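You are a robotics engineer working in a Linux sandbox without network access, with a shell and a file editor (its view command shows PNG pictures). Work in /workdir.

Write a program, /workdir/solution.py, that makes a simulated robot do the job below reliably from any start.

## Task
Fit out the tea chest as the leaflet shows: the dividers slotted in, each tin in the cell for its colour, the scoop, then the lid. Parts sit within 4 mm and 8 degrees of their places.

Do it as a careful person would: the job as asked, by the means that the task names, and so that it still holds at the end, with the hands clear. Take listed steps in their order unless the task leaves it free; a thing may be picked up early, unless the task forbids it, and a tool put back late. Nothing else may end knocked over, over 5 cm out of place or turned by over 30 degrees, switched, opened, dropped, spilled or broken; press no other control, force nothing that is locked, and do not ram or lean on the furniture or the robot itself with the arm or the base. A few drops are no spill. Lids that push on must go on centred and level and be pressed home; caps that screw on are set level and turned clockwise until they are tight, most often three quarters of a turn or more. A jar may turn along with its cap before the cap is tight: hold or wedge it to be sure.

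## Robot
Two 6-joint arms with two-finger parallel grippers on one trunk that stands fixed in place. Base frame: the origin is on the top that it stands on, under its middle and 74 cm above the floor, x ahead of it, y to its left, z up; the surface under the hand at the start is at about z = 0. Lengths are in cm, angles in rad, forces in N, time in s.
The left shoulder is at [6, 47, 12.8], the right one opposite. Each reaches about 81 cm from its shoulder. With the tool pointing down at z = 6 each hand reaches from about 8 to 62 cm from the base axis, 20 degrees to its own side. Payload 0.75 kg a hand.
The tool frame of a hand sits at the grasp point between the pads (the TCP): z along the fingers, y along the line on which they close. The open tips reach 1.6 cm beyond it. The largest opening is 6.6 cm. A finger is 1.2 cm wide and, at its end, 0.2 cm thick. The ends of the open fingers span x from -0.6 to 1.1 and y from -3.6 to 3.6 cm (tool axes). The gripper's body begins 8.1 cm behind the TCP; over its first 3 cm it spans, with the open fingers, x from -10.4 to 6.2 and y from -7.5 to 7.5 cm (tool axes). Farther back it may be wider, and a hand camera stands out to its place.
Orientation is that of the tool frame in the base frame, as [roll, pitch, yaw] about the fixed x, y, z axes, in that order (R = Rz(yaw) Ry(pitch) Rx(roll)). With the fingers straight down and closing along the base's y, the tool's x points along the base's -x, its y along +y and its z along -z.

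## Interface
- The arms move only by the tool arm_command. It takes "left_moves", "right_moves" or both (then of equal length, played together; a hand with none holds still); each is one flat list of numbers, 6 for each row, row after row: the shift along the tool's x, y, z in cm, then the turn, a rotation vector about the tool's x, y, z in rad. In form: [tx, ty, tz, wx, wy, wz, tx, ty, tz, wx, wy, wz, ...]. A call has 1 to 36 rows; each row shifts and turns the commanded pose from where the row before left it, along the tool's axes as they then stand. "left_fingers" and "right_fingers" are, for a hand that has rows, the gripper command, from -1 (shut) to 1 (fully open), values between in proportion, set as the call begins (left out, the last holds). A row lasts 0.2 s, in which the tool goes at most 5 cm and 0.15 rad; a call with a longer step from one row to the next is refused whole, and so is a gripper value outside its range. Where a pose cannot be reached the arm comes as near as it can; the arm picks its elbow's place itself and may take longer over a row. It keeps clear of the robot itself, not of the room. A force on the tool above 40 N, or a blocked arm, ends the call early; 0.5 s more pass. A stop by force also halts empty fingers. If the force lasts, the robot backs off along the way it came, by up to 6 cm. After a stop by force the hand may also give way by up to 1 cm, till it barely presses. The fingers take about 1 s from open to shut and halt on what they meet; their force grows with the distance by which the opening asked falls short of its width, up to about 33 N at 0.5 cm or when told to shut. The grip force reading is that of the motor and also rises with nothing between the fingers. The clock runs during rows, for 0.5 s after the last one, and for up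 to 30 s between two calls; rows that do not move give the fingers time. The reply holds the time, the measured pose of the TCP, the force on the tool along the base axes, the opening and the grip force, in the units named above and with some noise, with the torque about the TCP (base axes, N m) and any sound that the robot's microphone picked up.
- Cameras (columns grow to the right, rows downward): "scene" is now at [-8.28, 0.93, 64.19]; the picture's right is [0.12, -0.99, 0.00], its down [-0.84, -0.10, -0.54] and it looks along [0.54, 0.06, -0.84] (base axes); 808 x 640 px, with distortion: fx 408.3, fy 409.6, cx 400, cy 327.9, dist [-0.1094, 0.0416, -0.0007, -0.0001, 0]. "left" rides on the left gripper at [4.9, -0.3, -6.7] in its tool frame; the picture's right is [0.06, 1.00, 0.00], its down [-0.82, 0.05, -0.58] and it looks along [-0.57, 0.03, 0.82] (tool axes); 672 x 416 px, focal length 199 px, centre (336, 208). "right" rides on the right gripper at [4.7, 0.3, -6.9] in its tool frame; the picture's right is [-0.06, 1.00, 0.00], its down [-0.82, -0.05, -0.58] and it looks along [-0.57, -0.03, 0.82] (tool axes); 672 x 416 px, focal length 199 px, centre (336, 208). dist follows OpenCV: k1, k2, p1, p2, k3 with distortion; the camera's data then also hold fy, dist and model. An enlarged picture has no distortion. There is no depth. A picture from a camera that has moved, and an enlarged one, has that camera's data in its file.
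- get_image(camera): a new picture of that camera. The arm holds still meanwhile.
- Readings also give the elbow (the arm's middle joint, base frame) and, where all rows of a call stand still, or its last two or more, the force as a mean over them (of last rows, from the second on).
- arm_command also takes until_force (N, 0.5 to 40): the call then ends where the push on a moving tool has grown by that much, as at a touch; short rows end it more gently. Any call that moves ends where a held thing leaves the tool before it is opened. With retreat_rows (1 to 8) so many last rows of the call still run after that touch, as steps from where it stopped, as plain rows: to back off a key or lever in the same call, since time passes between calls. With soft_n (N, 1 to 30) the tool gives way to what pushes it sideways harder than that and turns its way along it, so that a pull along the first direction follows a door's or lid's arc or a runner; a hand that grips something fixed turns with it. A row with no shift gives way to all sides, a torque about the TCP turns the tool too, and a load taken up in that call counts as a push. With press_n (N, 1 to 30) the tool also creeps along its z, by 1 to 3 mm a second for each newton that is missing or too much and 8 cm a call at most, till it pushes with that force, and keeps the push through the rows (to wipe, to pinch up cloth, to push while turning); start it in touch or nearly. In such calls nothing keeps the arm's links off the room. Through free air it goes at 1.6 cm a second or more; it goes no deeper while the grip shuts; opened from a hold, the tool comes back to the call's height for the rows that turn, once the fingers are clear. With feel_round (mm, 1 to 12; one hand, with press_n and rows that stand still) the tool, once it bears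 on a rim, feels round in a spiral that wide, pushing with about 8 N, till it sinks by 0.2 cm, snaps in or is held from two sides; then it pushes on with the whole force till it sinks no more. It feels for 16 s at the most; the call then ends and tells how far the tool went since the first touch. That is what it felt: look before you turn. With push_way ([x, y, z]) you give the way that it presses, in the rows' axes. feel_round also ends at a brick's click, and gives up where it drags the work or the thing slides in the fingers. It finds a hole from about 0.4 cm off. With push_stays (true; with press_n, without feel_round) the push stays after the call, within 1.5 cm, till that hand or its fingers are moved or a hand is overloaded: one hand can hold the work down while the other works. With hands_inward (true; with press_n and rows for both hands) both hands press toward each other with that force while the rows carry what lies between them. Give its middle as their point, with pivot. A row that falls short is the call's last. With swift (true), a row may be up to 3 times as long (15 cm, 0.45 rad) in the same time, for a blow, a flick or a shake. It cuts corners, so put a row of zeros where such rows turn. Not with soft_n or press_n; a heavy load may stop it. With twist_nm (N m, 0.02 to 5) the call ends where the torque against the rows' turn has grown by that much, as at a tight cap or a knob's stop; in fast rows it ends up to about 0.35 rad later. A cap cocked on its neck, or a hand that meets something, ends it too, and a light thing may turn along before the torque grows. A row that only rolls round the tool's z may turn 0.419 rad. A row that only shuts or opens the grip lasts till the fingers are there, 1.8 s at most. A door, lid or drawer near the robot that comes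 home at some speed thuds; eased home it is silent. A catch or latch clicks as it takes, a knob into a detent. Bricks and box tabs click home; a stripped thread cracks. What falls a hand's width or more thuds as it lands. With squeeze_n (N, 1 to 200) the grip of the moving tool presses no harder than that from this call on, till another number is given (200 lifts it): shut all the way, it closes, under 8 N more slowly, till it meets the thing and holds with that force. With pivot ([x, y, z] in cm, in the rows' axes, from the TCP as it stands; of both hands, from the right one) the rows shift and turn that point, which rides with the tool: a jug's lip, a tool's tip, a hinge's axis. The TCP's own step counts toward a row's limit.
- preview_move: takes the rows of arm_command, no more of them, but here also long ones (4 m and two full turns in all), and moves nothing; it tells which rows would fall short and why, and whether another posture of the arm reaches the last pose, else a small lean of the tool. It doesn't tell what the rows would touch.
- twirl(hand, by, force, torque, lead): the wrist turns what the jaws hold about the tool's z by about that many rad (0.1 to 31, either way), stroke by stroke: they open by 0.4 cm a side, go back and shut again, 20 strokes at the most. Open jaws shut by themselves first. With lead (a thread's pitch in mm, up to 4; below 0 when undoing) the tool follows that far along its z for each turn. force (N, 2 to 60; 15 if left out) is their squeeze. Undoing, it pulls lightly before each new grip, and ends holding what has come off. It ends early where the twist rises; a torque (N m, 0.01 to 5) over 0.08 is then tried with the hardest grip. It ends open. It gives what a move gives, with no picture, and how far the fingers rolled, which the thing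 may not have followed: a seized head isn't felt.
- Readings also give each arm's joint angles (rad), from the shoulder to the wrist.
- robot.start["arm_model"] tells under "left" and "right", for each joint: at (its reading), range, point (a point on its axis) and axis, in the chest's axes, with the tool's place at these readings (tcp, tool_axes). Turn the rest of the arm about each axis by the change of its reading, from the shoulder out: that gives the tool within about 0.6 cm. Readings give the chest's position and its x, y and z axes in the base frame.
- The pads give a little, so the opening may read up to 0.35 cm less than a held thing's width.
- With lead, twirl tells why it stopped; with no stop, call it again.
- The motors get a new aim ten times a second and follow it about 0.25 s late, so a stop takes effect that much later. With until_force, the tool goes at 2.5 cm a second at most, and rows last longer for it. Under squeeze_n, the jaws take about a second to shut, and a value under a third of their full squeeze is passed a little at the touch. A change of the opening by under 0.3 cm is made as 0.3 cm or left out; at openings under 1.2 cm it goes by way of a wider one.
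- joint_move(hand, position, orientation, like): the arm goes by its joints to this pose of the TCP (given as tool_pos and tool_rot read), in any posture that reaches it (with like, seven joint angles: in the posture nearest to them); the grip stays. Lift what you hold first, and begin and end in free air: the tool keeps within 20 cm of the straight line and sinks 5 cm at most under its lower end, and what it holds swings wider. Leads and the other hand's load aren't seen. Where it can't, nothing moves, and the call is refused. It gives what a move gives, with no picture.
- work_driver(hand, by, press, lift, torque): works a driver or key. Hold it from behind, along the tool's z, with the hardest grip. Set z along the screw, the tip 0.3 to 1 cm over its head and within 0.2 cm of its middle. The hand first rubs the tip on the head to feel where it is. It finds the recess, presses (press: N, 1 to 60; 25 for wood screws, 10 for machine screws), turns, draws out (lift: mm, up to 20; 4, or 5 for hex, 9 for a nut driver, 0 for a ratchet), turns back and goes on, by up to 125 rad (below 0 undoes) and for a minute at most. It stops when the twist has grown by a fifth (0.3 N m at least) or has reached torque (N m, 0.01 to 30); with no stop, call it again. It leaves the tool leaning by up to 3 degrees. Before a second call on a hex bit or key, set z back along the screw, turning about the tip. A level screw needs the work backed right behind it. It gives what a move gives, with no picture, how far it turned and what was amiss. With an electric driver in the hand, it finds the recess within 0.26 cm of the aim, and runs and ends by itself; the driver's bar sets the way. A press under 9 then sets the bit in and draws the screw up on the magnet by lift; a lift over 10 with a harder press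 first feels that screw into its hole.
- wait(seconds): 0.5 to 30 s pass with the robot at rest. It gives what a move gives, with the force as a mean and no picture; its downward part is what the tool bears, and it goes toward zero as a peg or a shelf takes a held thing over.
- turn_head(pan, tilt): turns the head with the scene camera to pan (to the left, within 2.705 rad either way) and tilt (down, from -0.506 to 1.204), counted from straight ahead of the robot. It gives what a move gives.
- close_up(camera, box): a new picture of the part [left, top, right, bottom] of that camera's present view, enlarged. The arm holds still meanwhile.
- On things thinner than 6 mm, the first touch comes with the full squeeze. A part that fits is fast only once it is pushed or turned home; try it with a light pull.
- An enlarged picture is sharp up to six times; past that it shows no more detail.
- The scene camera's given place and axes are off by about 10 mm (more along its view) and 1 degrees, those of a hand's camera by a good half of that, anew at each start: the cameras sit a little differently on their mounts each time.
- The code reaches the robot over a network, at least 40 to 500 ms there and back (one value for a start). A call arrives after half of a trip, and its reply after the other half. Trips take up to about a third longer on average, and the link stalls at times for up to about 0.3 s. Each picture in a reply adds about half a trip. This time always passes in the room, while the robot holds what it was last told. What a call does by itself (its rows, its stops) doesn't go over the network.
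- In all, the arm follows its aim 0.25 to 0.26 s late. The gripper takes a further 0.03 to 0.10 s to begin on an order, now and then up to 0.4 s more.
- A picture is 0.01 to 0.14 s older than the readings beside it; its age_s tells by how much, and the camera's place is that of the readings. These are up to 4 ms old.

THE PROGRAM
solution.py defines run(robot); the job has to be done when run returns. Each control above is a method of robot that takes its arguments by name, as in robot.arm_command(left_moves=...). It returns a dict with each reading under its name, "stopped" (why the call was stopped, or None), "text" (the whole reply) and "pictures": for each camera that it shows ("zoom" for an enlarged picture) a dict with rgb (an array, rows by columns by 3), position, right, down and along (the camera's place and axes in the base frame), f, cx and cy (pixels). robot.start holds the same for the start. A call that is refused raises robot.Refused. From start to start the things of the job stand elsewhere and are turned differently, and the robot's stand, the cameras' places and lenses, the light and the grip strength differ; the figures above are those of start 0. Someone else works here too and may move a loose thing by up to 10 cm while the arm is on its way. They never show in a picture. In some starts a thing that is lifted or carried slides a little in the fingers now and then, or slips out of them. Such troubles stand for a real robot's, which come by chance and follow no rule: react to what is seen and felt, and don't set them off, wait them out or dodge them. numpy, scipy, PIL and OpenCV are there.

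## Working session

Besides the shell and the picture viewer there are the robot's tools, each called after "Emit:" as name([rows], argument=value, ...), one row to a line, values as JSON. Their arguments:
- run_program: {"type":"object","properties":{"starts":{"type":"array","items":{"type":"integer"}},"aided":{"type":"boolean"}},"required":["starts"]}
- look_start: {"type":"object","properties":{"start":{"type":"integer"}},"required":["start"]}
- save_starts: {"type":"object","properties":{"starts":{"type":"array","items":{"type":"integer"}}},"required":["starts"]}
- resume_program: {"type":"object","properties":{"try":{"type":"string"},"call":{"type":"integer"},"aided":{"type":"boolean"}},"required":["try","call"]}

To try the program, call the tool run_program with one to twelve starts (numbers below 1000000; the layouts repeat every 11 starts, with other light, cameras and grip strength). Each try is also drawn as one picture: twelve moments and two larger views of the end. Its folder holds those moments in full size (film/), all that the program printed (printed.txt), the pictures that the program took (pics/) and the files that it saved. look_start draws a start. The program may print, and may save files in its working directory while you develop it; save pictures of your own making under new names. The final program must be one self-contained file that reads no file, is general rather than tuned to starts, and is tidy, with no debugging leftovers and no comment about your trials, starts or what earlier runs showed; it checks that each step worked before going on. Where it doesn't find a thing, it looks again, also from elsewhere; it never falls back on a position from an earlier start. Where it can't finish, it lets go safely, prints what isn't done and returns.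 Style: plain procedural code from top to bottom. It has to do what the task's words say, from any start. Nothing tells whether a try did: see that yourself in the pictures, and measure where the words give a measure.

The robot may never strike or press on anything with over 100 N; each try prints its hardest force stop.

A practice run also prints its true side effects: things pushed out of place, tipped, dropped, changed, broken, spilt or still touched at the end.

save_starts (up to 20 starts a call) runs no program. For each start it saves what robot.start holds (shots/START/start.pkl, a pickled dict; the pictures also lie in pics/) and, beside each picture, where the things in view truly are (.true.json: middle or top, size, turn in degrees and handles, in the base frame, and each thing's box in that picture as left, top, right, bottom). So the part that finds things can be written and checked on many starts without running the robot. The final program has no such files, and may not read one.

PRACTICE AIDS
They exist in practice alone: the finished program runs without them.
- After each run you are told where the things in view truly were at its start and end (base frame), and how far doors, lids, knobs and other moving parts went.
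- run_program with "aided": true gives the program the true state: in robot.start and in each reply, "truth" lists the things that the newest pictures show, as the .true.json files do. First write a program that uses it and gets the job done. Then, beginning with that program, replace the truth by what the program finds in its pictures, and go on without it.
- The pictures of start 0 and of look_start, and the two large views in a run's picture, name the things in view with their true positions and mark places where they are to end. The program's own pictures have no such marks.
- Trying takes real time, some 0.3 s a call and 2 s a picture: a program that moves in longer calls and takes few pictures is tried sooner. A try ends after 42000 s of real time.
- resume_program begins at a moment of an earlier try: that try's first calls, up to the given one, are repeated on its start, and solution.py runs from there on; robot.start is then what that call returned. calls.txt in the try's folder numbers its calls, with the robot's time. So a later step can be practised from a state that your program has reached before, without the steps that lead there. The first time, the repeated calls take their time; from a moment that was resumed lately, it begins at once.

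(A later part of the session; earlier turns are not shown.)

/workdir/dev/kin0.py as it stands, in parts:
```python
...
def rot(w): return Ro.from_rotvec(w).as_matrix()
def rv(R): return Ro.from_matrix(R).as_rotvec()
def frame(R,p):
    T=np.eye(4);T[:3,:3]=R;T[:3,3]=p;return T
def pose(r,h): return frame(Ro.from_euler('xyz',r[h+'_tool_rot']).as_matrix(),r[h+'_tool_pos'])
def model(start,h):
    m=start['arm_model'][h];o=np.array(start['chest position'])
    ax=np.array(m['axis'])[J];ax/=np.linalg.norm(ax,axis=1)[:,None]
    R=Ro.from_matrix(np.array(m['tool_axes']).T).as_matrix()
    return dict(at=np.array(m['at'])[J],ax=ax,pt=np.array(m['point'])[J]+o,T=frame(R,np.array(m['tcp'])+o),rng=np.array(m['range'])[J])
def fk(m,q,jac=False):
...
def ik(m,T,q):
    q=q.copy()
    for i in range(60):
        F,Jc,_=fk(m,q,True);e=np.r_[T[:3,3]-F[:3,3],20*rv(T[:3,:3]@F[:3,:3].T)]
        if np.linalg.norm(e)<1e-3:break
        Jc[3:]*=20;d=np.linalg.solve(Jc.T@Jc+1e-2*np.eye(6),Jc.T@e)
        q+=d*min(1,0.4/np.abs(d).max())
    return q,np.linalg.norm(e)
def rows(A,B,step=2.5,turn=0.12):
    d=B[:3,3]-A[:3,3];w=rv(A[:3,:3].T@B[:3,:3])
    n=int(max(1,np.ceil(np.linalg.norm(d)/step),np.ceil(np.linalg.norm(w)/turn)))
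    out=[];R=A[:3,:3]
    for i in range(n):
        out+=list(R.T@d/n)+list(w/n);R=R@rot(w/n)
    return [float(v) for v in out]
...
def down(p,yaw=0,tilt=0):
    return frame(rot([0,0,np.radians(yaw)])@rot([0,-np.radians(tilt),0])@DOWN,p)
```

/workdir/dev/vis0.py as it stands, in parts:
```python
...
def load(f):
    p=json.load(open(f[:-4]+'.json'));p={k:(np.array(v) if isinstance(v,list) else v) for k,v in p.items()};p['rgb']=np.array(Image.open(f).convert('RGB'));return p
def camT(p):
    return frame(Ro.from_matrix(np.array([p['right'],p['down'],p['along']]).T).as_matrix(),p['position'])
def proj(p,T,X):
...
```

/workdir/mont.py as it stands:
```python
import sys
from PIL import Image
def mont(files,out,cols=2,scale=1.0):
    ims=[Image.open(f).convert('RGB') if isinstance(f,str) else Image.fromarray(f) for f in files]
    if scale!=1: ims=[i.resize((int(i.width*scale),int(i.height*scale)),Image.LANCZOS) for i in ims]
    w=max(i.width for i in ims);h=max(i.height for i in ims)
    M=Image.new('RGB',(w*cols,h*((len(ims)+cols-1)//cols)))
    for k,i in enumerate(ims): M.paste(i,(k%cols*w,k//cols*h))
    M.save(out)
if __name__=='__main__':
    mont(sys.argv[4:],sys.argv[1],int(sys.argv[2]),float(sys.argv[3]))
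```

View /workdir/pics/a.png

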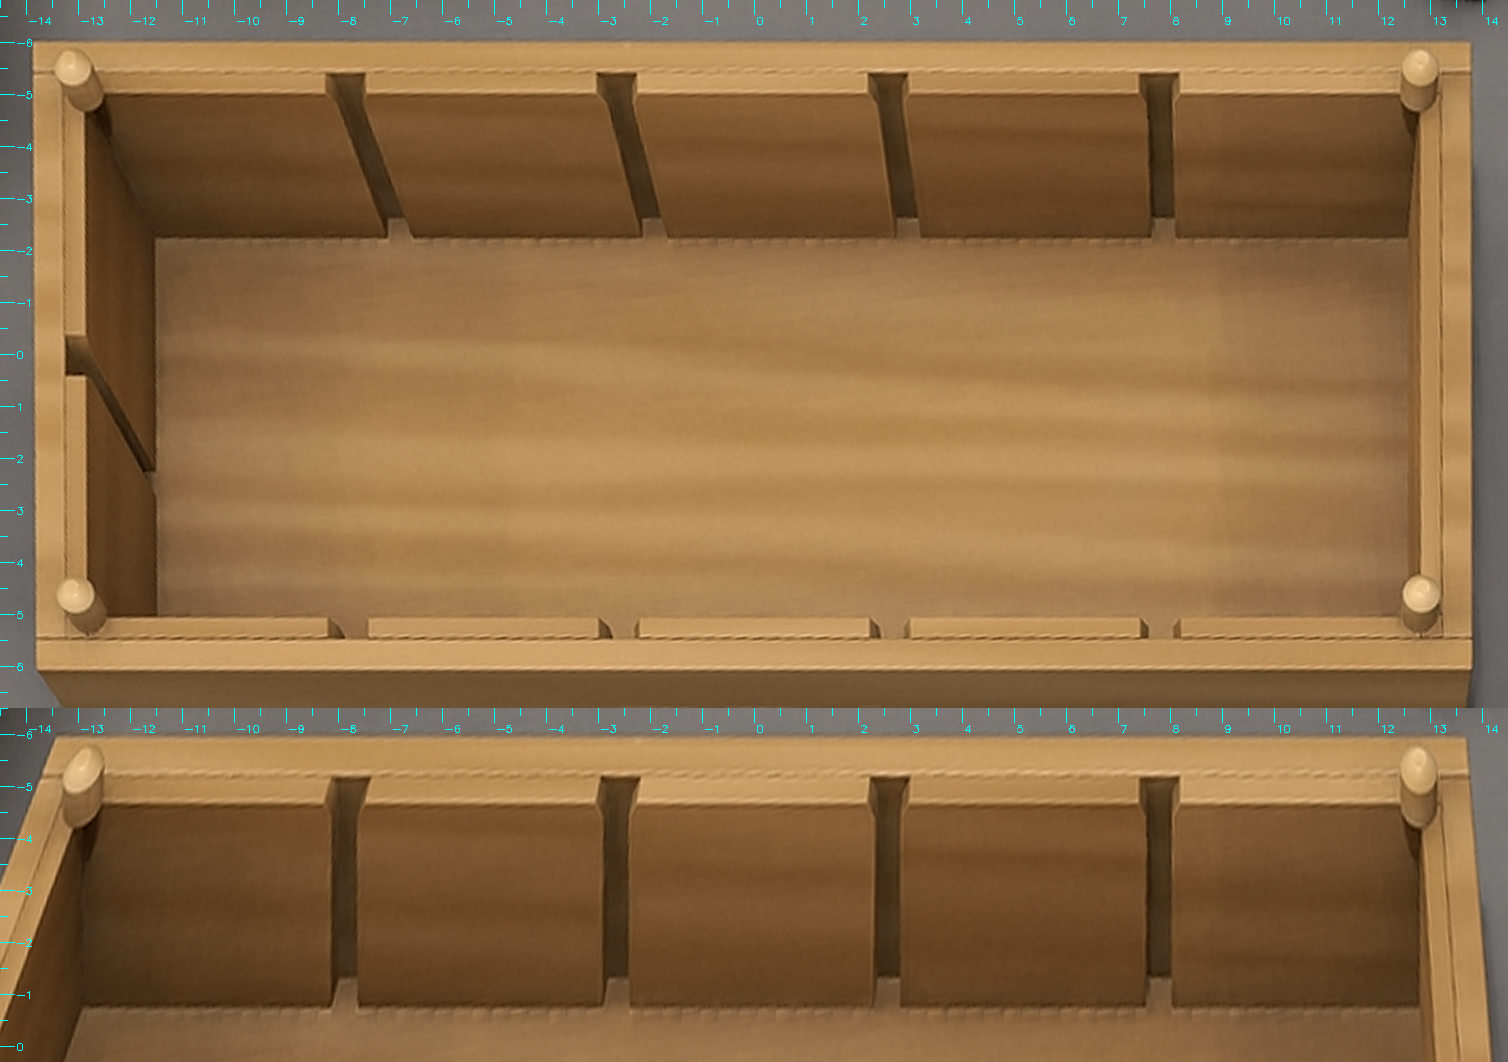

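```bash
cd /workdir
cat > dev/fit0.py <<'EOF'
import numpy as np, cv2
from kin0 import *
def inv(T): return frame(T[:3,:3].T,-T[:3,:3].T@T[:3,3])
def apply(T,X): return np.asarray(X,float)@T[:3,:3].T+T[:3,3]
def unit(v): return v/np.maximum(np.linalg.norm(v,axis=-1,keepdims=True),1e-9)
def box(x,y,z): return ('box',np.array([x[0],y[0],z[0]],float),np.array([x[1],y[1],z[1]],float))
def cyl(x,y,r,z): return ('cyl',np.array([x-r,y-r,z[0]],float),np.array([x+r,y+r,z[1]],float))
def chest_solids(P=None):
    d=dict(X=6.0,Y=13.8,H=4.8,F=0.8,gx=5.42,gy=13.22,ix=5.02,iy=12.82,g0=7.85,pitch=5.2,gw=0.25,mw=0.375,BX=6.1,BY=13.9,BH=0.7)
    d.update(P or {});X,Y,H,F,gx,gy,ix,iy,g0,pitch,gw,mw,BX,BY,BH=d.values()
    S=[box((-BX,BX),(-BY,BY),(0,BH)),box((-gx,gx),(-gy,gy),(0,F)),box((-X,X),(gy,Y),(BH,H)),box((-X,X),(-Y,-gy),(BH,H)),box((-ix,ix),(-gy,-iy),(F,H))]
    ys=[g0-pitch*i for i in range(4)]
    for s in(1,-1):
        S.append(box(sorted((s*gx,s*X)),(-gy,gy),(BH,H)))
        for w,z in((gw,(F,H-0.2)),(mw,(H-0.2,H))):
            for a,b in zip([gy]+[y-w for y in ys],[y+w for y in ys]+[-gy]):
                S.append(box(sorted((s*ix,s*gx)),(b,a),z))
            S.append(box(sorted((s*w,s*ix)),(iy,gy),z))
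        for t in(1,-1): S.append(cyl(s*5.0,t*12.78,0.35,(H,5.75)))
    return S,d
WOOD=np.array([0.27,-0.55])
def part(solids,T,hue=WOOD): return dict(solids=solids,T=T,hue=np.array(hue,float))
def cast(parts,eye,rays):
    depth=np.where(rays[:,2]<-1e-6,-eye[2]/np.minimum(rays[:,2],-1e-6),1e3);normal=np.tile([0.,0,1],(len(rays),1));who=np.full(len(rays),-1)
    for k,p in enumerate(parts):
        R=p['T'][:3,:3];o=(eye-p['T'][:3,3])@R;d=rays@R;d=np.where(np.abs(d)<1e-9,1e-9,d)
        for kind,lo,hi in p['solids']:
            a,b=(lo-o)/d,(hi-o)/d;near,far=np.minimum(a,b),np.maximum(a,b)
            if kind=='cyl':
                c=o[:2]-(lo+hi)[:2]/2;A=(d[:,:2]**2).sum(1);B=d[:,:2]@c;disc=B*B-A*(c@c-((hi[0]-lo[0])/2)**2)
                root=np.sqrt(np.maximum(disc,0));near[:,0]=np.where(disc>0,(-B-root)/A,1e6);far[:,0]=(-B+root)/A;near[:,1]=-1e6;far[:,1]=1e6
            t=near.max(1);hit=np.nonzero((t<far.min(1))&(t>0)&(t<depth))[0]
            if len(hit):
                ax=near[hit].argmax(1);n=-np.eye(3)[ax]*np.sign(d[hit])
                if kind=='cyl': n[ax==0,:2]=unit(c+d[hit,:2]*t[hit,None])[ax==0]
                depth[hit]=t[hit];normal[hit]=n@R.T;who[hit]=k
    return depth,normal,who
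def outline(p,eye,step):
    o=apply(inv(p['T']),eye);P=[];D=[]
    def line(a,b):
        n=max(1,int(np.linalg.norm(b-a)/(step*np.linalg.norm((a+b)/2-o))));P.append(a+np.outer((np.arange(n)+.5)/n,b-a));D.append(np.tile(unit(b-a),(n,1)))
    for kind,lo,hi in p['solids']:
        if kind=='box':
            for i in range(3):
                if hi[i]-lo[i]<0.3: continue
                for u in(lo,hi):
                    for v in(lo,hi):
                        a=lo.copy();a[(i+1)%3]=u[(i+1)%3];a[(i+2)%3]=v[(i+2)%3];b=a.copy();b[i]=hi[i];line(a,b)
        else:
            c=(lo+hi)/2;r=(hi[0]-lo[0])/2;n=max(6,int(2*np.pi*r/(step*np.linalg.norm(c-o))));a=np.arange(n)*2*np.pi/n
            for z in(lo[2],hi[2]):
                P.append(np.c_[c[0]+r*np.cos(a),c[1]+r*np.sin(a),np.full(n,z)]);D.append(np.c_[-np.sin(a),np.cos(a),0*a])
            e=(o-c)[:2]
            if np.linalg.norm(e)>r:
                for s in(1,-1):
                    a=np.arctan2(e[1],e[0])+s*np.arccos(r/np.linalg.norm(e));q=c[:2]+r*np.array([np.cos(a),np.sin(a)]);line(np.r_[q,lo[2]],np.r_[q,hi[2]])
    return apply(p['T'],np.vstack(P)),np.vstack(D)@p['T'][:3,:3].T
def picture(p,T=None):
    if T is None: T=frame(Ro.from_matrix(np.array([p['right'],p['down'],p['along']]).T).as_matrix(),p['position'])
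    g=np.log(cv2.GaussianBlur(p['rgb'].astype(np.float32),(0,0),0.7)+10)
    return dict(rgb=p['rgb'],f=p['f'],c=np.array([p['cx'],p['cy']])-0.5,T=T,feat=np.dstack([g.mean(2),g[...,0]-g[...,1],g[...,2]-g[...,1]]),blind=None)
def project(pic,X):
    c=apply(inv(pic['T']),X);return c[...,:2]/np.maximum(c[...,2:],1e-3)*pic['f']+pic['c']
def rays_of(pic,uv): return unit(np.c_[(uv-pic['c'])/pic['f'],np.ones(len(uv))]@pic['T'][:3,:3].T)
def sample(img,uv): return cv2.remap(img,uv[...,0].astype(np.float32),uv[...,1].astype(np.float32),cv2.INTER_LINEAR,borderMode=cv2.BORDER_REPLICATE)
def edges(pic,moving,still,gap=7):
    eye=pic['T'][:3,3];o=[outline(p,eye,gap/pic['f']) for p in moving]
    X=np.vstack([a for a,b in o]);D=np.vstack([b for a,b in o]);uv=project(pic,X);h,w=pic['rgb'].shape[:2]
    ok=(apply(inv(pic['T']),X)[:,2]>1.5)&(uv[:,0]>3)&(uv[:,0]<w-4)&(uv[:,1]>3)&(uv[:,1]<h-4)
    X,D,uv=X[ok],D[ok],uv[ok]
    if pic['blind'] is not None:
        ok=~pic['blind'][uv[:,1].astype(int),uv[:,0].astype(int)];X,D,uv=X[ok],D[ok],uv[ok]
    t=unit(project(pic,X+0.01*D)-uv);n=np.c_[-t[:,1],t[:,0]];parts=moving+still;N=len(X)
    off=np.vstack([uv+0.05*n,uv-0.05*n,uv+2*n,uv-2*n])
    depth,normal,who=cast(parts,eye,rays_of(pic,off));depth=depth.reshape(4,N);normal=normal.reshape(4,N,3);who=who.reshape(4,N)
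    far=np.linalg.norm(X-eye,axis=1)
    seen=np.abs(depth[:2].min(0)-far)<0.06
    differs=((normal[0]*normal[1]).sum(1)<0.8)|(who[0]!=who[1])|(np.abs(depth[0]-depth[1])>1.0)
    wide=(who[0]==who[2])&(who[1]==who[3])&((normal[0]*normal[2]).sum(1)>0.5)&((normal[1]*normal[3]).sum(1)>0.5)
    hues=np.array([p['hue'] for p in parts]+[[0,0]]);ok=seen&differs&wide
    return X[ok],uv[ok],t[ok],n[ok],(hues[who[0]]-hues[who[1]])[ok],(normal[0,:,2]-normal[1,:,2])[ok]
def profiles(pic,uv,t,n,hue,up,reach):
    s=np.arange(-reach-1,reach+2)
    v=sum(sample(pic['feat'],uv[:,None]+n[:,None]*s[None,:,None]+k*t[:,None]) for k in(-2,0,2))/3
    d=v[:,2:]-v[:,:-2];size=np.linalg.norm(hue,axis=1)[:,None]
    colour=np.maximum((d[...,1:]*unit(hue)[:,None]).sum(2),0)/np.maximum(size,0.2)
    light=np.abs(d[...,0])*np.where(d[...,0]*up[:,None]<-0.0,0.4,1)
    r=np.where(size>0.25,colour*2.5+0.3*light,light*3)
    h,w=pic['rgb'].shape[:2];q=uv[:,None]+n[:,None]*s[None,1:-1,None]
    if pic['blind'] is not None: r=r*(sample(pic['blind'].astype(np.uint8),q)==0)
    return r
def twist(x,pivot):
    R=rot(x[3:]);return frame(R,pivot-R@pivot+x[:3])
def fit(pics,moving,still,basis,pivot,rounds=(1.0,0.3,0.1),debug=None):
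    rng=np.random.default_rng(0);k=basis.shape[1];x=np.zeros(k)
    def gather(x,spread):
        G=twist(basis@x,pivot);now=[dict(p,T=G@p['T']) for p in moving];out=[]
        for pic in pics:
            X,uv,t,n,hue,up=edges(pic,now,still)
            if not len(X): continue
            Jm=np.stack([((project(pic,apply(twist(basis@(x+1e-3*e),pivot)@inv(G),X))-uv)*n).sum(1)*1e3 for e in np.eye(k)],1)
            out.append((pic,uv,t,n,hue,up,Jm))
        Jm=np.vstack([o[-1] for o in out]);reach=int(np.clip(2.5*spread*np.median(np.linalg.norm(Jm,axis=1)),4,70))
        return Jm,np.vstack([profiles(*o[:6],reach) for o in out]),reach,out
    for spread in rounds:
        Jm,r,reach,_=gather(x,spread);pick=rng.permutation(len(Jm))[:250];Jm=Jm[pick];r=r[pick]
        r=(r/(r+0.35)).astype(np.float32);rows=np.arange(len(r))
        cloud=rng.normal(size=(1500,k))*spread;cloud[0]=0
        for blur in np.geomspace(max(reach/8,1),0.8,6):
            g=cv2.GaussianBlur(cv2.dilate(r,np.ones((1,2*int(blur/2)+1))),(0,1),blur,sigmaY=1e-3);g=g-g.mean(1,keepdims=True);g[:,[0,-1]]=0;g/=g.max(1).mean()+1e-6
            score=g[rows,np.clip(np.rint(cloud@Jm.T).astype(int)+reach,0,2*reach)].mean(1)-0.004*((cloud+x)**2).sum(1)
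            top=cloud[np.argsort(-score)[:40]];L=np.linalg.cholesky(np.linalg.inv(Jm.T@Jm/len(Jm)*k/(1.2*blur)**2+np.eye(k)*4/spread**2))
            cloud=np.vstack([top,top[(rng.random(800)**2*40).astype(int)]+rng.normal(size=(800,k))@L.T])
        x=x+top[0]
    for it in range(3):
        Jm,r,reach,out=gather(x,0);dx=np.zeros(k);s=np.arange(-reach+1,reach)
        peak=(r[:,1:-1]>=r[:,:-2])&(r[:,1:-1]>r[:,2:])&(r[:,1:-1]>0.1)
        at=s+0.5*(r[:,:-2]-r[:,2:])/np.minimum(r[:,:-2]-2*r[:,1:-1]+r[:,2:],-1e-6);q=peak*r[:,1:-1]/(r[:,1:-1]+0.35)
        for sig in(1.5,1.0,0.7,0.7):
            res=at-(Jm@dx)[:,None];w=q*np.exp(-0.5*(res/(sig*1.5))**2);j=w.argmax(1);i=np.arange(len(j));w=w[i,j];res=np.where(w>0,res[i,j],0)
            H=Jm.T@(Jm*w[:,None])/4+np.eye(k);dx=dx+np.linalg.solve(H,Jm.T@(w*res)/4-(x+dx))
        x=x+dx
    good=(w>0.15)&(np.abs(res)<1.2)
    if debug is not None: debug.update(out=out,good=good,res=res,w=w,H=H,x=x)
    return twist(basis@x,pivot),good.mean(),good.sum()
def draw(dbg,i=0):
    pic,uv=dbg['out'][i][:2];n0=sum(len(o[1]) for o in dbg['out'][:i]);im=pic['rgb'].copy()
    if pic['blind'] is not None: im[pic['blind']]=im[pic['blind']]//2+np.array([0,0,60],np.uint8)
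    for q,g in zip(uv,dbg['good'][n0:]): cv2.circle(im,(int(q[0]*16),int(q[1]*16)),18,(0,255,0) if g else (255,0,0),-1,cv2.LINE_AA,4)
    return im
EOF
cat > dev/an3.py <<'EOF'
import sys; sys.path.insert(0,'dev'); sys.path.insert(0,'.')
from fit0 import *
from vis0 import load
from mont import mont
np.set_printoptions(precision=2,suppress=True,linewidth=170)
a=load('runs/004_start0/pics/075_left.png');b=load('runs/004_start0/pics/076_zoom.png');print({k:b[k] for k in('f','cx','cy')},b['rgb'].shape)
A=a['rgb'][0:208,168:504].astype(np.float32).mean(2);B=cv2.resize(b['rgb'].astype(np.float32).mean(2),(336,208),interpolation=cv2.INTER_AREA)
print(cv2.phaseCorrelate(A,B,cv2.createHanningWindow((336,208),cv2.CV_32F)))
ims=[];RES={}
for s in (2,6,9):
    S,log=pickle.load(open(f'runs/005_start{s}/log.pkl','rb'))
    for h in('left','right'):
        L=[e for e in log if e['h']==h and 'p' in e]
        mx=np.max([cv2.blur(e['p']['rgb'].max(2),(3,3)) for e in L],0);m=(mx<75).astype(np.uint8);m[:130]=0
        blind=cv2.dilate(cv2.morphologyEx(m,cv2.MORPH_OPEN,np.ones((5,5))),np.ones((9,9)))>0
        for e in L:
            pic=picture(e['p']);pic['blind']=blind;M=pose(e['r'],h);d={};t=time.time()
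            G,fr,n=fit([pic],[part(chest_solids()[0],frame(np.eye(3),[30.5,0,0]))],[],np.diag([.7,.7,.7,.05,.05,.05]),M[:3,3],rounds=(1,1,0.3,0.1),debug=d)
            E=inv(M)@inv(G)@M;e['G']=G;e['fr']=fr;e['blind']=blind
            if s==2: print(s,h,'%.2f'%fr,n,E[:3,3],np.degrees(rv(E[:3,:3])),np.array(e['r'][h+'_joint angles'])[J],round(time.time()-t,1))
            ims.append(draw(d))
    RES[s]=(S,log)
pickle.dump(RES,open('dev/res005.pkl','wb'))
mont(ims[0:32:4],'pics/a.png',4,0.6)
EOF
python3 dev/an3.py
```

```text
{'f': 398.5, 'cx': 336.0, 'cy': 416.0} (416, 672, 3)
((-0.014160919224366353, -0.11108931999348215), 0.8721934776737856)
2 left 0.92 225 [-0.43 -0.07  0.55] [-3.35  2.99  5.  ] [ 0.94  0.1   1.79  0.04  1.19 -0.62] 0.2
2 left 0.82 134 [-0.78 -0.29  0.27] [-4.3   0.38  4.14] [1.02 0.21 1.57 0.01 1.44 0.22] 0.2
2 left 0.81 232 [-0.64 -0.26  0.72] [-4.04  1.65  4.26] [ 0.99  0.38  1.34  0.01  1.35 -0.26] 0.2
2 left 0.80 200 [-0.3  -0.79  0.7 ] [-2.29 -3.47  3.54] [ 1.17  0.62  0.92 -0.05  1.58  1.04] 0.2
2 left 0.86 216 [-0.19 -0.44  1.04] [-2.77  3.19  5.14] [ 0.96  0.38  1.38  0.28  1.08 -0.75] 0.2
2 left 0.79 176 [-0.43 -1.22  0.14] [-1.11 -2.87  5.43] [ 1.16  0.3   1.54 -0.41  1.15  1.24] 0.2
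2 left 0.84 160 [-0.48 -0.42  0.68] [-3.94  0.84  4.52] [ 1.14  0.46  1.14  0.01  1.32 -0.09] 0.1
2 left 0.89 192 [-0.48 -1.02  0.24] [-2.18 -2.83  5.49] [ 1.08  0.07  1.75 -0.3   1.11  0.94] 0.2
2 left 0.83 191 [-0.34 -0.96  0.21] [-0.78 -3.5   4.91] [ 1.2   0.26  1.43 -0.33  1.33  1.23] 0.2
2 left 0.84 207 [-0.62 -0.17  0.53] [-4.28  1.71  4.54] [ 0.96  0.27  1.55 -0.    1.31 -0.32] 0.2
2 left 0.84 170 [-0.68 -0.03  0.52] [-3.66  2.12  4.67] [ 1.11 -0.04  1.76  0.04  1.28 -0.32] 0.2
2 left 0.80 139 [-0.53 -0.61  0.64] [-3.31  0.4   5.17] [ 1.24  0.41  1.25 -0.05  1.15  0.12] 0.1
2 left 0.82 159 [-0.39 -0.44  0.64] [-2.85  0.83  5.79] [ 1.19  0.25  1.52  0.03  0.98 -0.1 ] 0.2
2 left 0.82 178 [-0.69 -0.68  0.45] [-2.59 -1.93  4.67] [ 1.26  0.19  1.49 -0.15  1.31  0.73] 0.2
2 left 0.82 171 [-0.6  -0.23  0.62] [-3.    1.37  5.36] [ 1.19 -0.07  1.83  0.05  1.03 -0.16] 0.2
2 left 0.83 169 [-0.35 -0.85  0.3 ] [-1.14 -3.14  4.66] [ 1.2   0.46  1.13 -0.31  1.39  1.08] 0.2
2 right 0.77 135 [-0.29 -0.51 -0.28] [ 0.69 -0.56 -0.68] [ 1.19  0.06  1.85 -0.06  1.18  0.75] 0.2
2 right 0.84 171 [-0.17 -0.33  0.07] [ 0.49 -1.76 -0.3 ] [ 1.11  0.67  0.84 -0.05  1.62  1.34] 0.2
2 right 0.77 189 [-0.29 -0.39 -0.05] [ 0.53 -1.19 -0.65] [ 1.25  0.48  1.14 -0.21  1.32  0.81] 0.2
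2 right 0.83 155 [-0.25 -0.4   0.07] [ 1.22 -0.49 -0.95] [ 1.07  0.24  1.44 -0.05  1.14  0.13] 0.2
2 right 0.82 176 [-0.3  -0.68 -0.01] [ 0.84  0.43 -0.56] [ 1.11  0.29  1.5   0.02  1.3  -0.55] 0.2
2 right 0.81 162 [-0.29 -0.49  0.06] [ 0.8  -0.12 -0.93] [ 1.22  0.41  1.35 -0.01  1.11  0.02] 0.2
2 right 0.81 195 [-0.36 -0.56 -0.02] [ 0.7  -0.63 -0.78] [ 1.23  0.29  1.48 -0.04  1.23  0.23] 0.2
2 right 0.89 151 [-0.08 -0.45  0.02] [ 1.07 -1.84 -0.8 ] [ 1.02  0.12  1.61 -0.08  1.29  0.58] 0.2
2 right 0.81 213 [-0.18 -0.47 -0.01] [ 0.53 -1.35 -0.46] [ 1.2   0.59  1.02 -0.07  1.48  0.92] 0.2
2 right 0.89 181 [-0.28 -0.63 -0.01] [ 0.71  0.13 -0.91] [ 1.11  0.07  1.64  0.04  1.12 -0.12] 0.2
2 right 0.84 171 [-0.2  -0.51  0.12] [ 1.26 -0.33 -0.58] [ 0.98  0.24  1.39  0.02  1.33 -0.1 ] 0.2
2 right 0.77 151 [-0.29 -0.33 -0.22] [ 0.08 -0.97 -0.78] [ 1.29  0.26  1.55 -0.18  1.27  1.34] 0.2
2 right 0.79 198 [-0.35 -0.45  0.02] [ 1.24 -0.53 -0.01] [ 1.04  0.64  0.76 -0.    1.74  0.3 ] 0.2
2 right 0.68 94 [-0.43 -0.58  0.29] [ 0.26  0.04 -0.42] [ 0.98  0.65  0.92 -0.01  1.6  -0.39] 0.2
2 right 0.85 194 [-0.26 -0.31 -0.06] [ 0.31 -1.18 -0.84] [ 1.18  0.52  1.16 -0.3   1.29  1.05] 0.2
2 right 0.94 172 [-0.29 -0.63 -0.06] [ 1.1   0.01 -0.86] [ 0.99 -0.05  1.85  0.01  1.15 -0.09] 0.2
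```

View /workdir/pics/a.png

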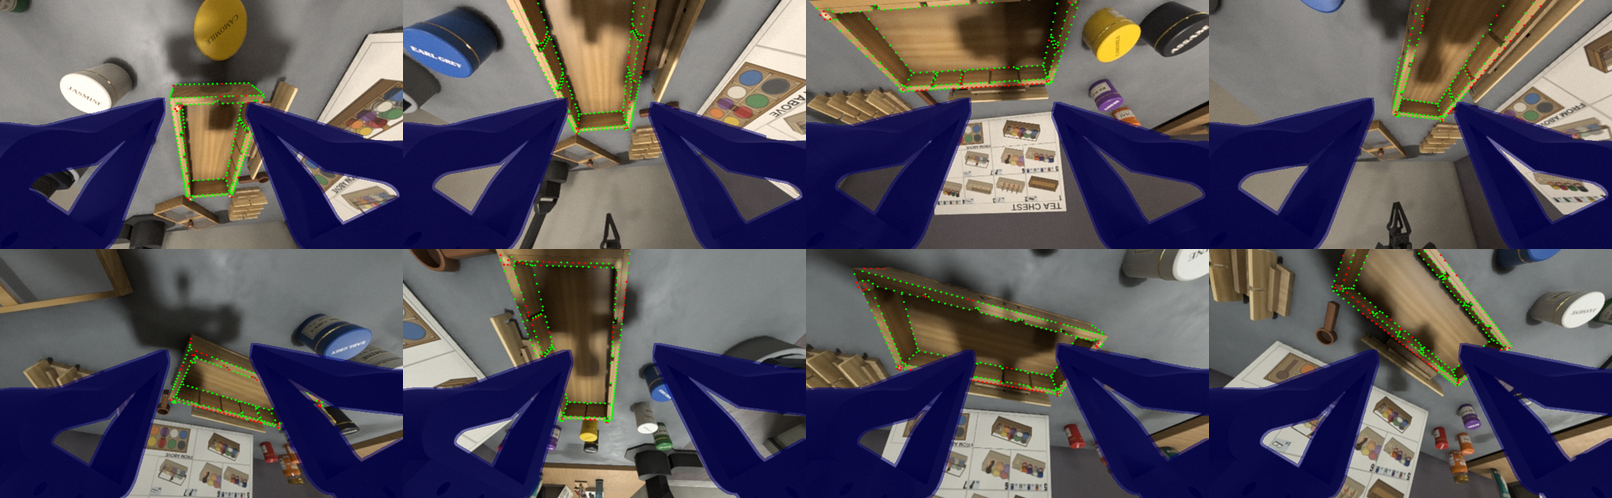

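```bash
cd /workdir; cat > dev/an4.py <<'EOF'
import sys; sys.path.insert(0,'dev'); sys.path.insert(0,'.')
from fit0 import *
from scipy.optimize import least_squares
np.set_printoptions(precision=2,suppress=True,linewidth=190)
RES=pickle.load(open('dev/res005.pkl','rb'))
def gravity(m,q):
    T,Jc,P=fk(m,q,True);A=Jc[3:].T
    pts=[(P[1]+P[2])/2,(P[2]+P[4])/2,P[4]*0.5+T[:3,3]*0.5];mass=[0.8,0.8,0.9];first=[2,3,6]
    tau=np.zeros(6)
    for p,w,n in zip(pts,mass,first):
        for j in range(n): tau[j]+=A[j]@np.cross(p-P[j],[0,0,-9.81*w])/100
    return tau
for mode in (0,1,2):
  print('mode',mode)
  for s,(S,log) in RES.items():
    for h in('left','right'):
        m=model(S,h);D=[];prev=None
        for e in log:
            if e['h']!=h: continue
            M=pose(e['r'],h);q,_=ik(m,M,np.array(e['r'][h+'_joint angles'])[J]);qc,_=ik(m,e['C'],q)
            if 'p' in e and e['fr']>0.7: D.append((q,inv(e['G'])@M,gravity(m,q),np.sign(q-prev)))
            prev=q
        def res(x):
            out=[]
            for q,Tt,tau,sg in D:
                dq=x[:6].copy()
                if mode>=1: dq+=x[12:18]*tau
                if mode>=2: dq+=x[18:24]*sg
                F=fk(m,q+dq)@frame(rot(x[9:12]),x[6:9]);E=inv(F)@Tt
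                out+=list(E[:3,3]/0.05)+list(np.degrees(rv(E[:3,:3]))/0.2)
            return np.r_[out,x[:6]/0.04,x[6:9]/0.3,x[9:12]/0.01,x[12:18]/0.02,x[18:24]/0.005]
        r=least_squares(res,np.zeros(24),loss='soft_l1');R=r.fun[:6*len(D)].reshape(-1,6)*([.05]*3+[.2]*3)
        print(s,h[0],'dq',np.degrees(r.x[:6]),'cam',r.x[6:9],np.degrees(r.x[9:12]),'rms',R.std(0),*([np.degrees(r.x[12:18])] if mode==1 else []),*([np.degrees(r.x[18:])] if mode==2 else []))
EOF
python3 dev/an4.py
```

```text
mode 0
2 l dq [ 1.65  1.03 -0.3  -4.11 -0.69 -1.79] cam [-0.3  -0.33 -0.02] [-0.23  0.59  0.09] rms [0.07 0.08 0.08 0.25 0.29 0.12]
2 r dq [ 0.49  0.39 -0.16 -1.32 -0.22  0.16] cam [-0.16 -0.52 -0.22] [-0.11 -0.21  0.01] rms [0.08 0.05 0.08 0.18 0.32 0.07]
6 l dq [-0.59  0.92 -0.95 -0.74  2.75  1.92] cam [0.56 0.33 0.65] [ 0.16  0.06 -0.1 ] rms [0.05 0.08 0.06 0.23 0.16 0.09]
6 r dq [-1.7   0.28  0.03  2.88  1.84 -2.84] cam [ 0.5  -0.21 -0.6 ] [ 0.79 -0.29 -0.11] rms [0.07 0.11 0.04 0.3  0.2  0.06]
9 l dq [-0.59  0.05 -0.2   1.16  0.71 -3.44] cam [-0.41  0.16  0.73] [0.16 0.38 0.12] rms [0.04 0.05 0.06 0.23 0.15 0.09]
9 r dq [-0.31  0.49 -0.03  0.05  0.69 -1.4 ] cam [-1.63  0.59  0.82] [-0.5  -0.   -0.06] rms [0.05 0.07 0.08 0.25 0.31 0.05]
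mode 1
2 l dq [ 1.64  1.15 -0.04 -4.06 -0.77 -1.79] cam [-0.28 -0.32 -0.08] [-0.27  0.65  0.09] rms [0.07 0.08 0.08 0.26 0.29 0.1 ] [ 0.   -0.01 -0.06 -0.6  -0.18 -0.  ]
2 r dq [ 0.5   0.28 -1.21 -1.33 -0.28  0.18] cam [-0.16 -0.53 -0.22] [-0.1  -0.14  0.01] rms [0.08 0.05 0.06 0.19 0.33 0.07] [ 0.    0.01  0.29 -0.44 -0.36  0.  ]
6 l dq [-0.6   1.19 -0.19 -0.65  2.7   1.88] cam [0.62 0.35 0.69] [ 0.11  0.11 -0.09] rms [0.04 0.08 0.05 0.23 0.14 0.08] [-0.   -0.03 -0.24 -0.54  1.02 -0.  ]
6 r dq [-1.72  0.58  0.19  2.9   1.88 -2.87] cam [ 0.5  -0.21 -0.65] [ 0.78 -0.38 -0.11] rms [0.07 0.11 0.04 0.3  0.19 0.06] [-0.   -0.03 -0.05  0.15 -0.   -0.  ]
9 l dq [-0.58 -0.07  1.69  1.17  0.66 -3.43] cam [-0.4   0.18  0.72] [0.16 0.38 0.12] rms [0.04 0.05 0.04 0.23 0.16 0.1 ] [-0.    0.02 -0.5  -0.09  0.55 -0.  ]
9 r dq [-0.31  0.51 -0.56  0.07  0.59 -1.39] cam [-1.62  0.59  0.76] [-0.49  0.05 -0.06] rms [0.05 0.07 0.08 0.25 0.31 0.06] [-0.   -0.    0.16 -0.67 -0.39 -0.  ]
mode 2
2 l dq [ 1.65  1.06  0.37 -4.15 -0.75 -1.75] cam [-0.33 -0.35 -0.08] [-0.18  0.56  0.09] rms [0.07 0.08 0.08 0.27 0.27 0.09] [ 0.01 -0.05 -0.05 -0.05  0.02 -0.05]
2 r dq [ 0.5   0.37 -1.13 -1.36 -0.35  0.2 ] cam [-0.17 -0.52 -0.28] [-0.13 -0.14  0.01] rms [0.08 0.03 0.07 0.19 0.3  0.06] [-0.04 -0.03 -0.06 -0.04 -0.04 -0.03]
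6 l dq [-0.6   1.25 -0.25 -0.65  2.71  1.87] cam [0.65 0.37 0.7 ] [ 0.1   0.13 -0.1 ] rms [0.04 0.08 0.05 0.23 0.15 0.09] [-0.03  0.01 -0.    0.03 -0.   -0.03]
6 r dq [-1.74  0.65  0.21  2.89  1.79 -2.88] cam [ 0.49 -0.2  -0.73] [ 0.76 -0.41 -0.11] rms [0.07 0.11 0.04 0.29 0.2  0.05] [-0.02 -0.02 -0.04  0.01  0.01 -0.04]
9 l dq [-0.58 -0.05  1.59  1.17  0.74 -3.43] cam [-0.4   0.18  0.73] [0.17 0.34 0.12] rms [0.04 0.05 0.03 0.24 0.16 0.1 ] [-0.01  0.02  0.03 -0.03  0.01 -0.02]
9 r dq [-0.28  0.53  0.33  0.02  0.44 -1.34] cam [-1.63  0.58  0.67] [-0.53  0.06 -0.06] rms [0.04 0.05 0.07 0.26 0.33 0.06] [-0.05 -0.04 -0.01 -0.03  0.05 -0.  ]
```

```bash
cd /workdir
cat dev/kin0.py > solution.py; cat >> solution.py <<'EOF'
def run(robot):
    S=robot.start;C={h:pose(S,h) for h in('left','right')};log=[]
    def go(h,B,**k):
        rr=rows(C[h],B)+[0]*12
        while rr:
            r=robot.arm_command(**{h+'_moves':rr[:216]},**k);rr=rr[216:]
        C[h]=B.copy();return r
    def shot(h,r,tag,boxes=([0,0,672,416],)):
        for b in boxes:
            p=robot.close_up(camera=h,box=b)['pictures']['zoom']
            log.append(dict(h=h,tag=tag,r={k:v for k,v in r.items() if k not in('pictures','truth')},p=p));print(len(log)-1,h,tag,b)
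    full=[0,0,672,416];mid=[168,60,504,268]
    r=go('left',down([14,40,25]));r=go('right',down([14,-40,25]))
    for b in ([0,0,808,640],[300,235,440,300],[435,240,500,310],[470,240,570,320],[520,350,600,420],[460,320,650,480]): shot('scene',r,'scene',[b])
    r=go('right',down([12,-10,24],0,0))
    for g in (1,0.5,0,-0.5,-0.8,-1,1):
        r=go('right',C['right'],right_fingers=g);r=robot.wait(seconds=1);shot('right',r,'finger %g %g'%(g,r['right_finger_gap']),[full,[224,120,448,259]])
    r=go('right',down([41,-24,12],90,0));shot('right',r,'short side',[full,mid])
    r=go('right',down([44,-19.7,10],0,0));shot('right',r,'short top',[full,mid])
    r=go('right',down([43,-7,9],70,0));shot('right',r,'scoop side',[full,mid])
    r=go('right',down([44,-7,9],0,0));shot('right',r,'scoop',[full,mid])
    r=go('right',down([20.5,-22.6,12],0,0));shot('right',r,'lid',[full,mid])
    r=go('right',down([20.5,-22.6,10],60,20));shot('right',r,'lid',[full,mid])
    r=go('right',down([20.5,-22.6,25],0,0))
    r=go('left',down([29.7,34,20]));r=go('left',down([29.7,34,11]));shot('left',r,'tin',[full,mid])
    r=go('left',down([40,12.5,12],0,0));shot('left',r,'long',[full,mid,[0,60,336,268],[336,60,672,268]])
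    r=go('left',down([45.6,12.5,10],-79,0));shot('left',r,'long top',[full,mid])
    pickle.dump((dict((k,v) for k,v in S.items() if k!='pictures'),log),open('log.pkl','wb'))
EOF
```

```text
(no output)
```

Emit:
run_program(starts=[0])

```text
start 0: the program ran to its end; ended at 68 s after 68 calls; force stops 1, the hardest at 46 N; side effects: none; picture: runs/006_start0/film.png
truly, at the start (base frame, cm): short divider middle [43.8, -10.9, 2.9], turned 2.0 degrees; short divider middle [43.9, -15.3, 2.9], turned 2.0 degrees; short divider middle [44.0, -19.7, 2.9], turned 2.0 degrees; short divider middle [44.1, -24.1, 2.9], turned 2.0 degrees; long divider middle [45.6, 12.5, 2.9], turned -79.0 degrees; black tea tin middle [36.9, 61.3, 3.1], turned -42.0 degrees; green tea tin middle [42.4, 38.8, 3.1], turned -24.0 degrees; red tea tin middle [43.7, 30.9, 3.1], turned 131.0 degrees; yellow tea tin middle [12.9, 28.2, 3.1], turned -177.0 degrees; blue tea tin middle [29.7, 34.0, 3.1], turned 61.0 degrees; white tea tin middle [54.8, 40.9, 3.1], turned -14.0 degrees; purple tea tin middle [39.2, 50.1, 3.1], turned -91.0 degrees; orange tea tin middle [29.4, 50.2, 3.1], turned 143.0 degrees; tea scoop middle [45.3, -4.8, 1.0], turned -103.0 degrees; chest lid middle [20.5, -22.6, 2.7], turned -122.0 degrees; tea chest middle [30.5, 10.0, 3.0], turned -90.0 degrees
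truly, at the end (base frame, cm): short divider middle [43.8, -10.9, 2.9], turned 2.0 degrees; short divider middle [43.9, -15.3, 2.9], turned 2.0 degrees; short divider middle [44.0, -19.7, 2.9], turned 2.0 degrees; short divider middle [44.1, -24.1, 2.9], turned 2.0 degrees; long divider middle [45.6, 12.5, 2.9], turned -79.0 degrees; black tea tin middle [36.9, 61.3, 3.1], turned -42.0 degrees; green tea tin middle [42.4, 38.8, 3.1], turned -24.0 degrees; red tea tin middle [43.7, 30.9, 3.1], turned 131.0 degrees; yellow tea tin middle [12.9, 28.2, 3.1], turned -177.0 degrees; blue tea tin middle [29.7, 34.0, 3.1], turned 61.0 degrees; white tea tin middle [54.8, 40.9, 3.1], turned -14.0 degrees; purple tea tin middle [39.2, 50.1, 3.1], turned -91.0 degrees; orange tea tin middle [29.4, 50.2, 3.1], turned 143.0 degrees; tea scoop middle [45.3, -4.8, 1.0], turned -103.0 degrees; chest lid middle [20.5, -22.6, 2.7], turned -122.0 degrees; divider rest middle [45.6, 12.7, 1.2], turned -79.0 degrees
0 scene scene [0, 0, 808, 640]
1 scene scene [300, 235, 440, 300]
2 scene scene [435, 240, 500, 310]
3 scene scene [470, 240, 570, 320]
4 scene scene [520, 350, 600, 420]
5 scene scene [460, 320, 650, 480]
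6 right finger 1 6.6 [0, 0, 672, 416]
7 right finger 1 6.6 [224, 120, 448, 259]
8 right finger 0.5 5 [0, 0, 672, 416]
9 right finger 0.5 5 [224, 120, 448, 259]
10 right finger 0 3.28 [0, 0, 672, 416]
11 right finger 0 3.28 [224, 120, 448, 259]
12 right finger -0.5 1.68 [0, 0, 672, 416]
13 right finger -0.5 1.68 [224, 120, 448, 259]
14 right finger -0.8 0.6 [0, 0, 672, 416]
15 right finger -0.8 0.6 [224, 120, 448, 259]
16 right finger -1 0 [0, 0, 672, 416]
17 right finger -1 0 [224, 120, 448, 259]
18 right finger 1 6.6 [0, 0, 672, 416]
19 right finger 1 6.6 [224, 120, 448, 259]
20 right short side [0, 0, 672, 416]
21 right short side [168, 60, 504, 268]
22 right short top [0, 0, 672, 416]
23 right short top [168, 60, 504, 268]
24 right scoop side [0, 0, 672, 416]
25 right scoop side [168, 60, 504, 268]
26 right scoop [0, 0, 672, 416]
27 right scoop [168, 60, 504, 268]
28 right lid [0, 0, 672, 416]
29 right lid [168, 60, 504, 268]
30 right lid [0, 0, 672, 416]
31 right lid [168, 60, 504, 268]
32 left tin [0, 0, 672, 416]
33 left tin [168, 60, 504, 268]
34 left long [0, 0, 672, 416]
35 left long [168, 60, 504, 268]
36 left long [0, 60, 336, 268]
37 left long [336, 60, 672, 268]
38 left long top [0, 0, 672, 416]
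39 left long top [168, 60, 504, 268]
```

```bash
cd /workdir; cat > dev/an5.py <<'EOF'
import sys; sys.path.insert(0,'dev'); sys.path.insert(0,'.')
from fit0 import *
from mont import mont
S,log=pickle.load(open('runs/006_start0/log.pkl','rb'))
last=None
for i,e in enumerate(log):
    r=e['r']
    if r['time_s']!=last and (i<2 or i>17): print(i,e['tag'],r['time_s'],r['stopped'],r['left_tool_pos'],r['right_tool_pos'])
    last=r['time_s']
mont([log[i]['p']['rgb'] for i in (6,14,21,25,29,33,35,38,17)],'pics/a.png',3,0.8)
EOF
python3 dev/an5.py; grep -v -E "close_up|wait" runs/006_start0/calls.txt | tr '\n' ';'
```

```text
0 scene 5.2 stopped in row 11 (right hand): the arm was blocked (upper arm on something outside); the commanded pose is now the measured one [14.35, 39.84, 25.06] [20.27, -42.02, 23.62]
18 finger 1 6.6 31.1 None [14.35, 39.84, 25.06] [20.56, -41.68, 23.74]
20 short side 35.3 None [14.35, 39.84, 25.06] [48.28, -53.79, 12.0]
22 short top 39.5 None [14.35, 39.84, 25.06] [51.66, -52.71, 9.8]
24 scoop side 43.1 None [14.35, 39.84, 25.06] [51.76, -42.43, 8.74]
26 scoop 46.6 None [14.35, 39.84, 25.06] [52.37, -42.37, 8.52]
28 lid 50.4 None [14.35, 39.84, 25.06] [29.01, -52.46, 11.71]
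30 lid 52.0 stopped in row 4 (right hand): the force on the tool passed its limit at 46 N (the readings are from after the stop); the commanded pose is now the measured one [14.35, 39.84, 25.06] [28.39, -52.04, 12.04]
32 tin 59.9 None [30.23, 33.67, 11.66] [32.41, -50.29, 25.73]
34 long 63.3 None [40.45, 12.6, 12.23] [32.43, -50.29, 25.75]
38 long top 67.4 None [45.75, 12.25, 10.2] [32.45, -50.32, 25.76]
1 2.6 s arm_command;2 5.2 s arm_command;9 7.5 s arm_command;10 8.7 s arm_command;14 12.1 s arm_command;18 15.5 s arm_command;22 18.9 s arm_command;26 22.3 s arm_command;30 25.5 s arm_command;34 29.5 s arm_command;38 35.3 s arm_command;41 39.5 s arm_command;44 43.1 s arm_command;47 46.6 s arm_command;50 50.4 s arm_command;53 52.0 s arm_command;56 55.4 s arm_command;57 58.1 s arm_command;58 59.9 s arm_command;61 63.3 s arm_command;66 67.4 s arm_command;
```

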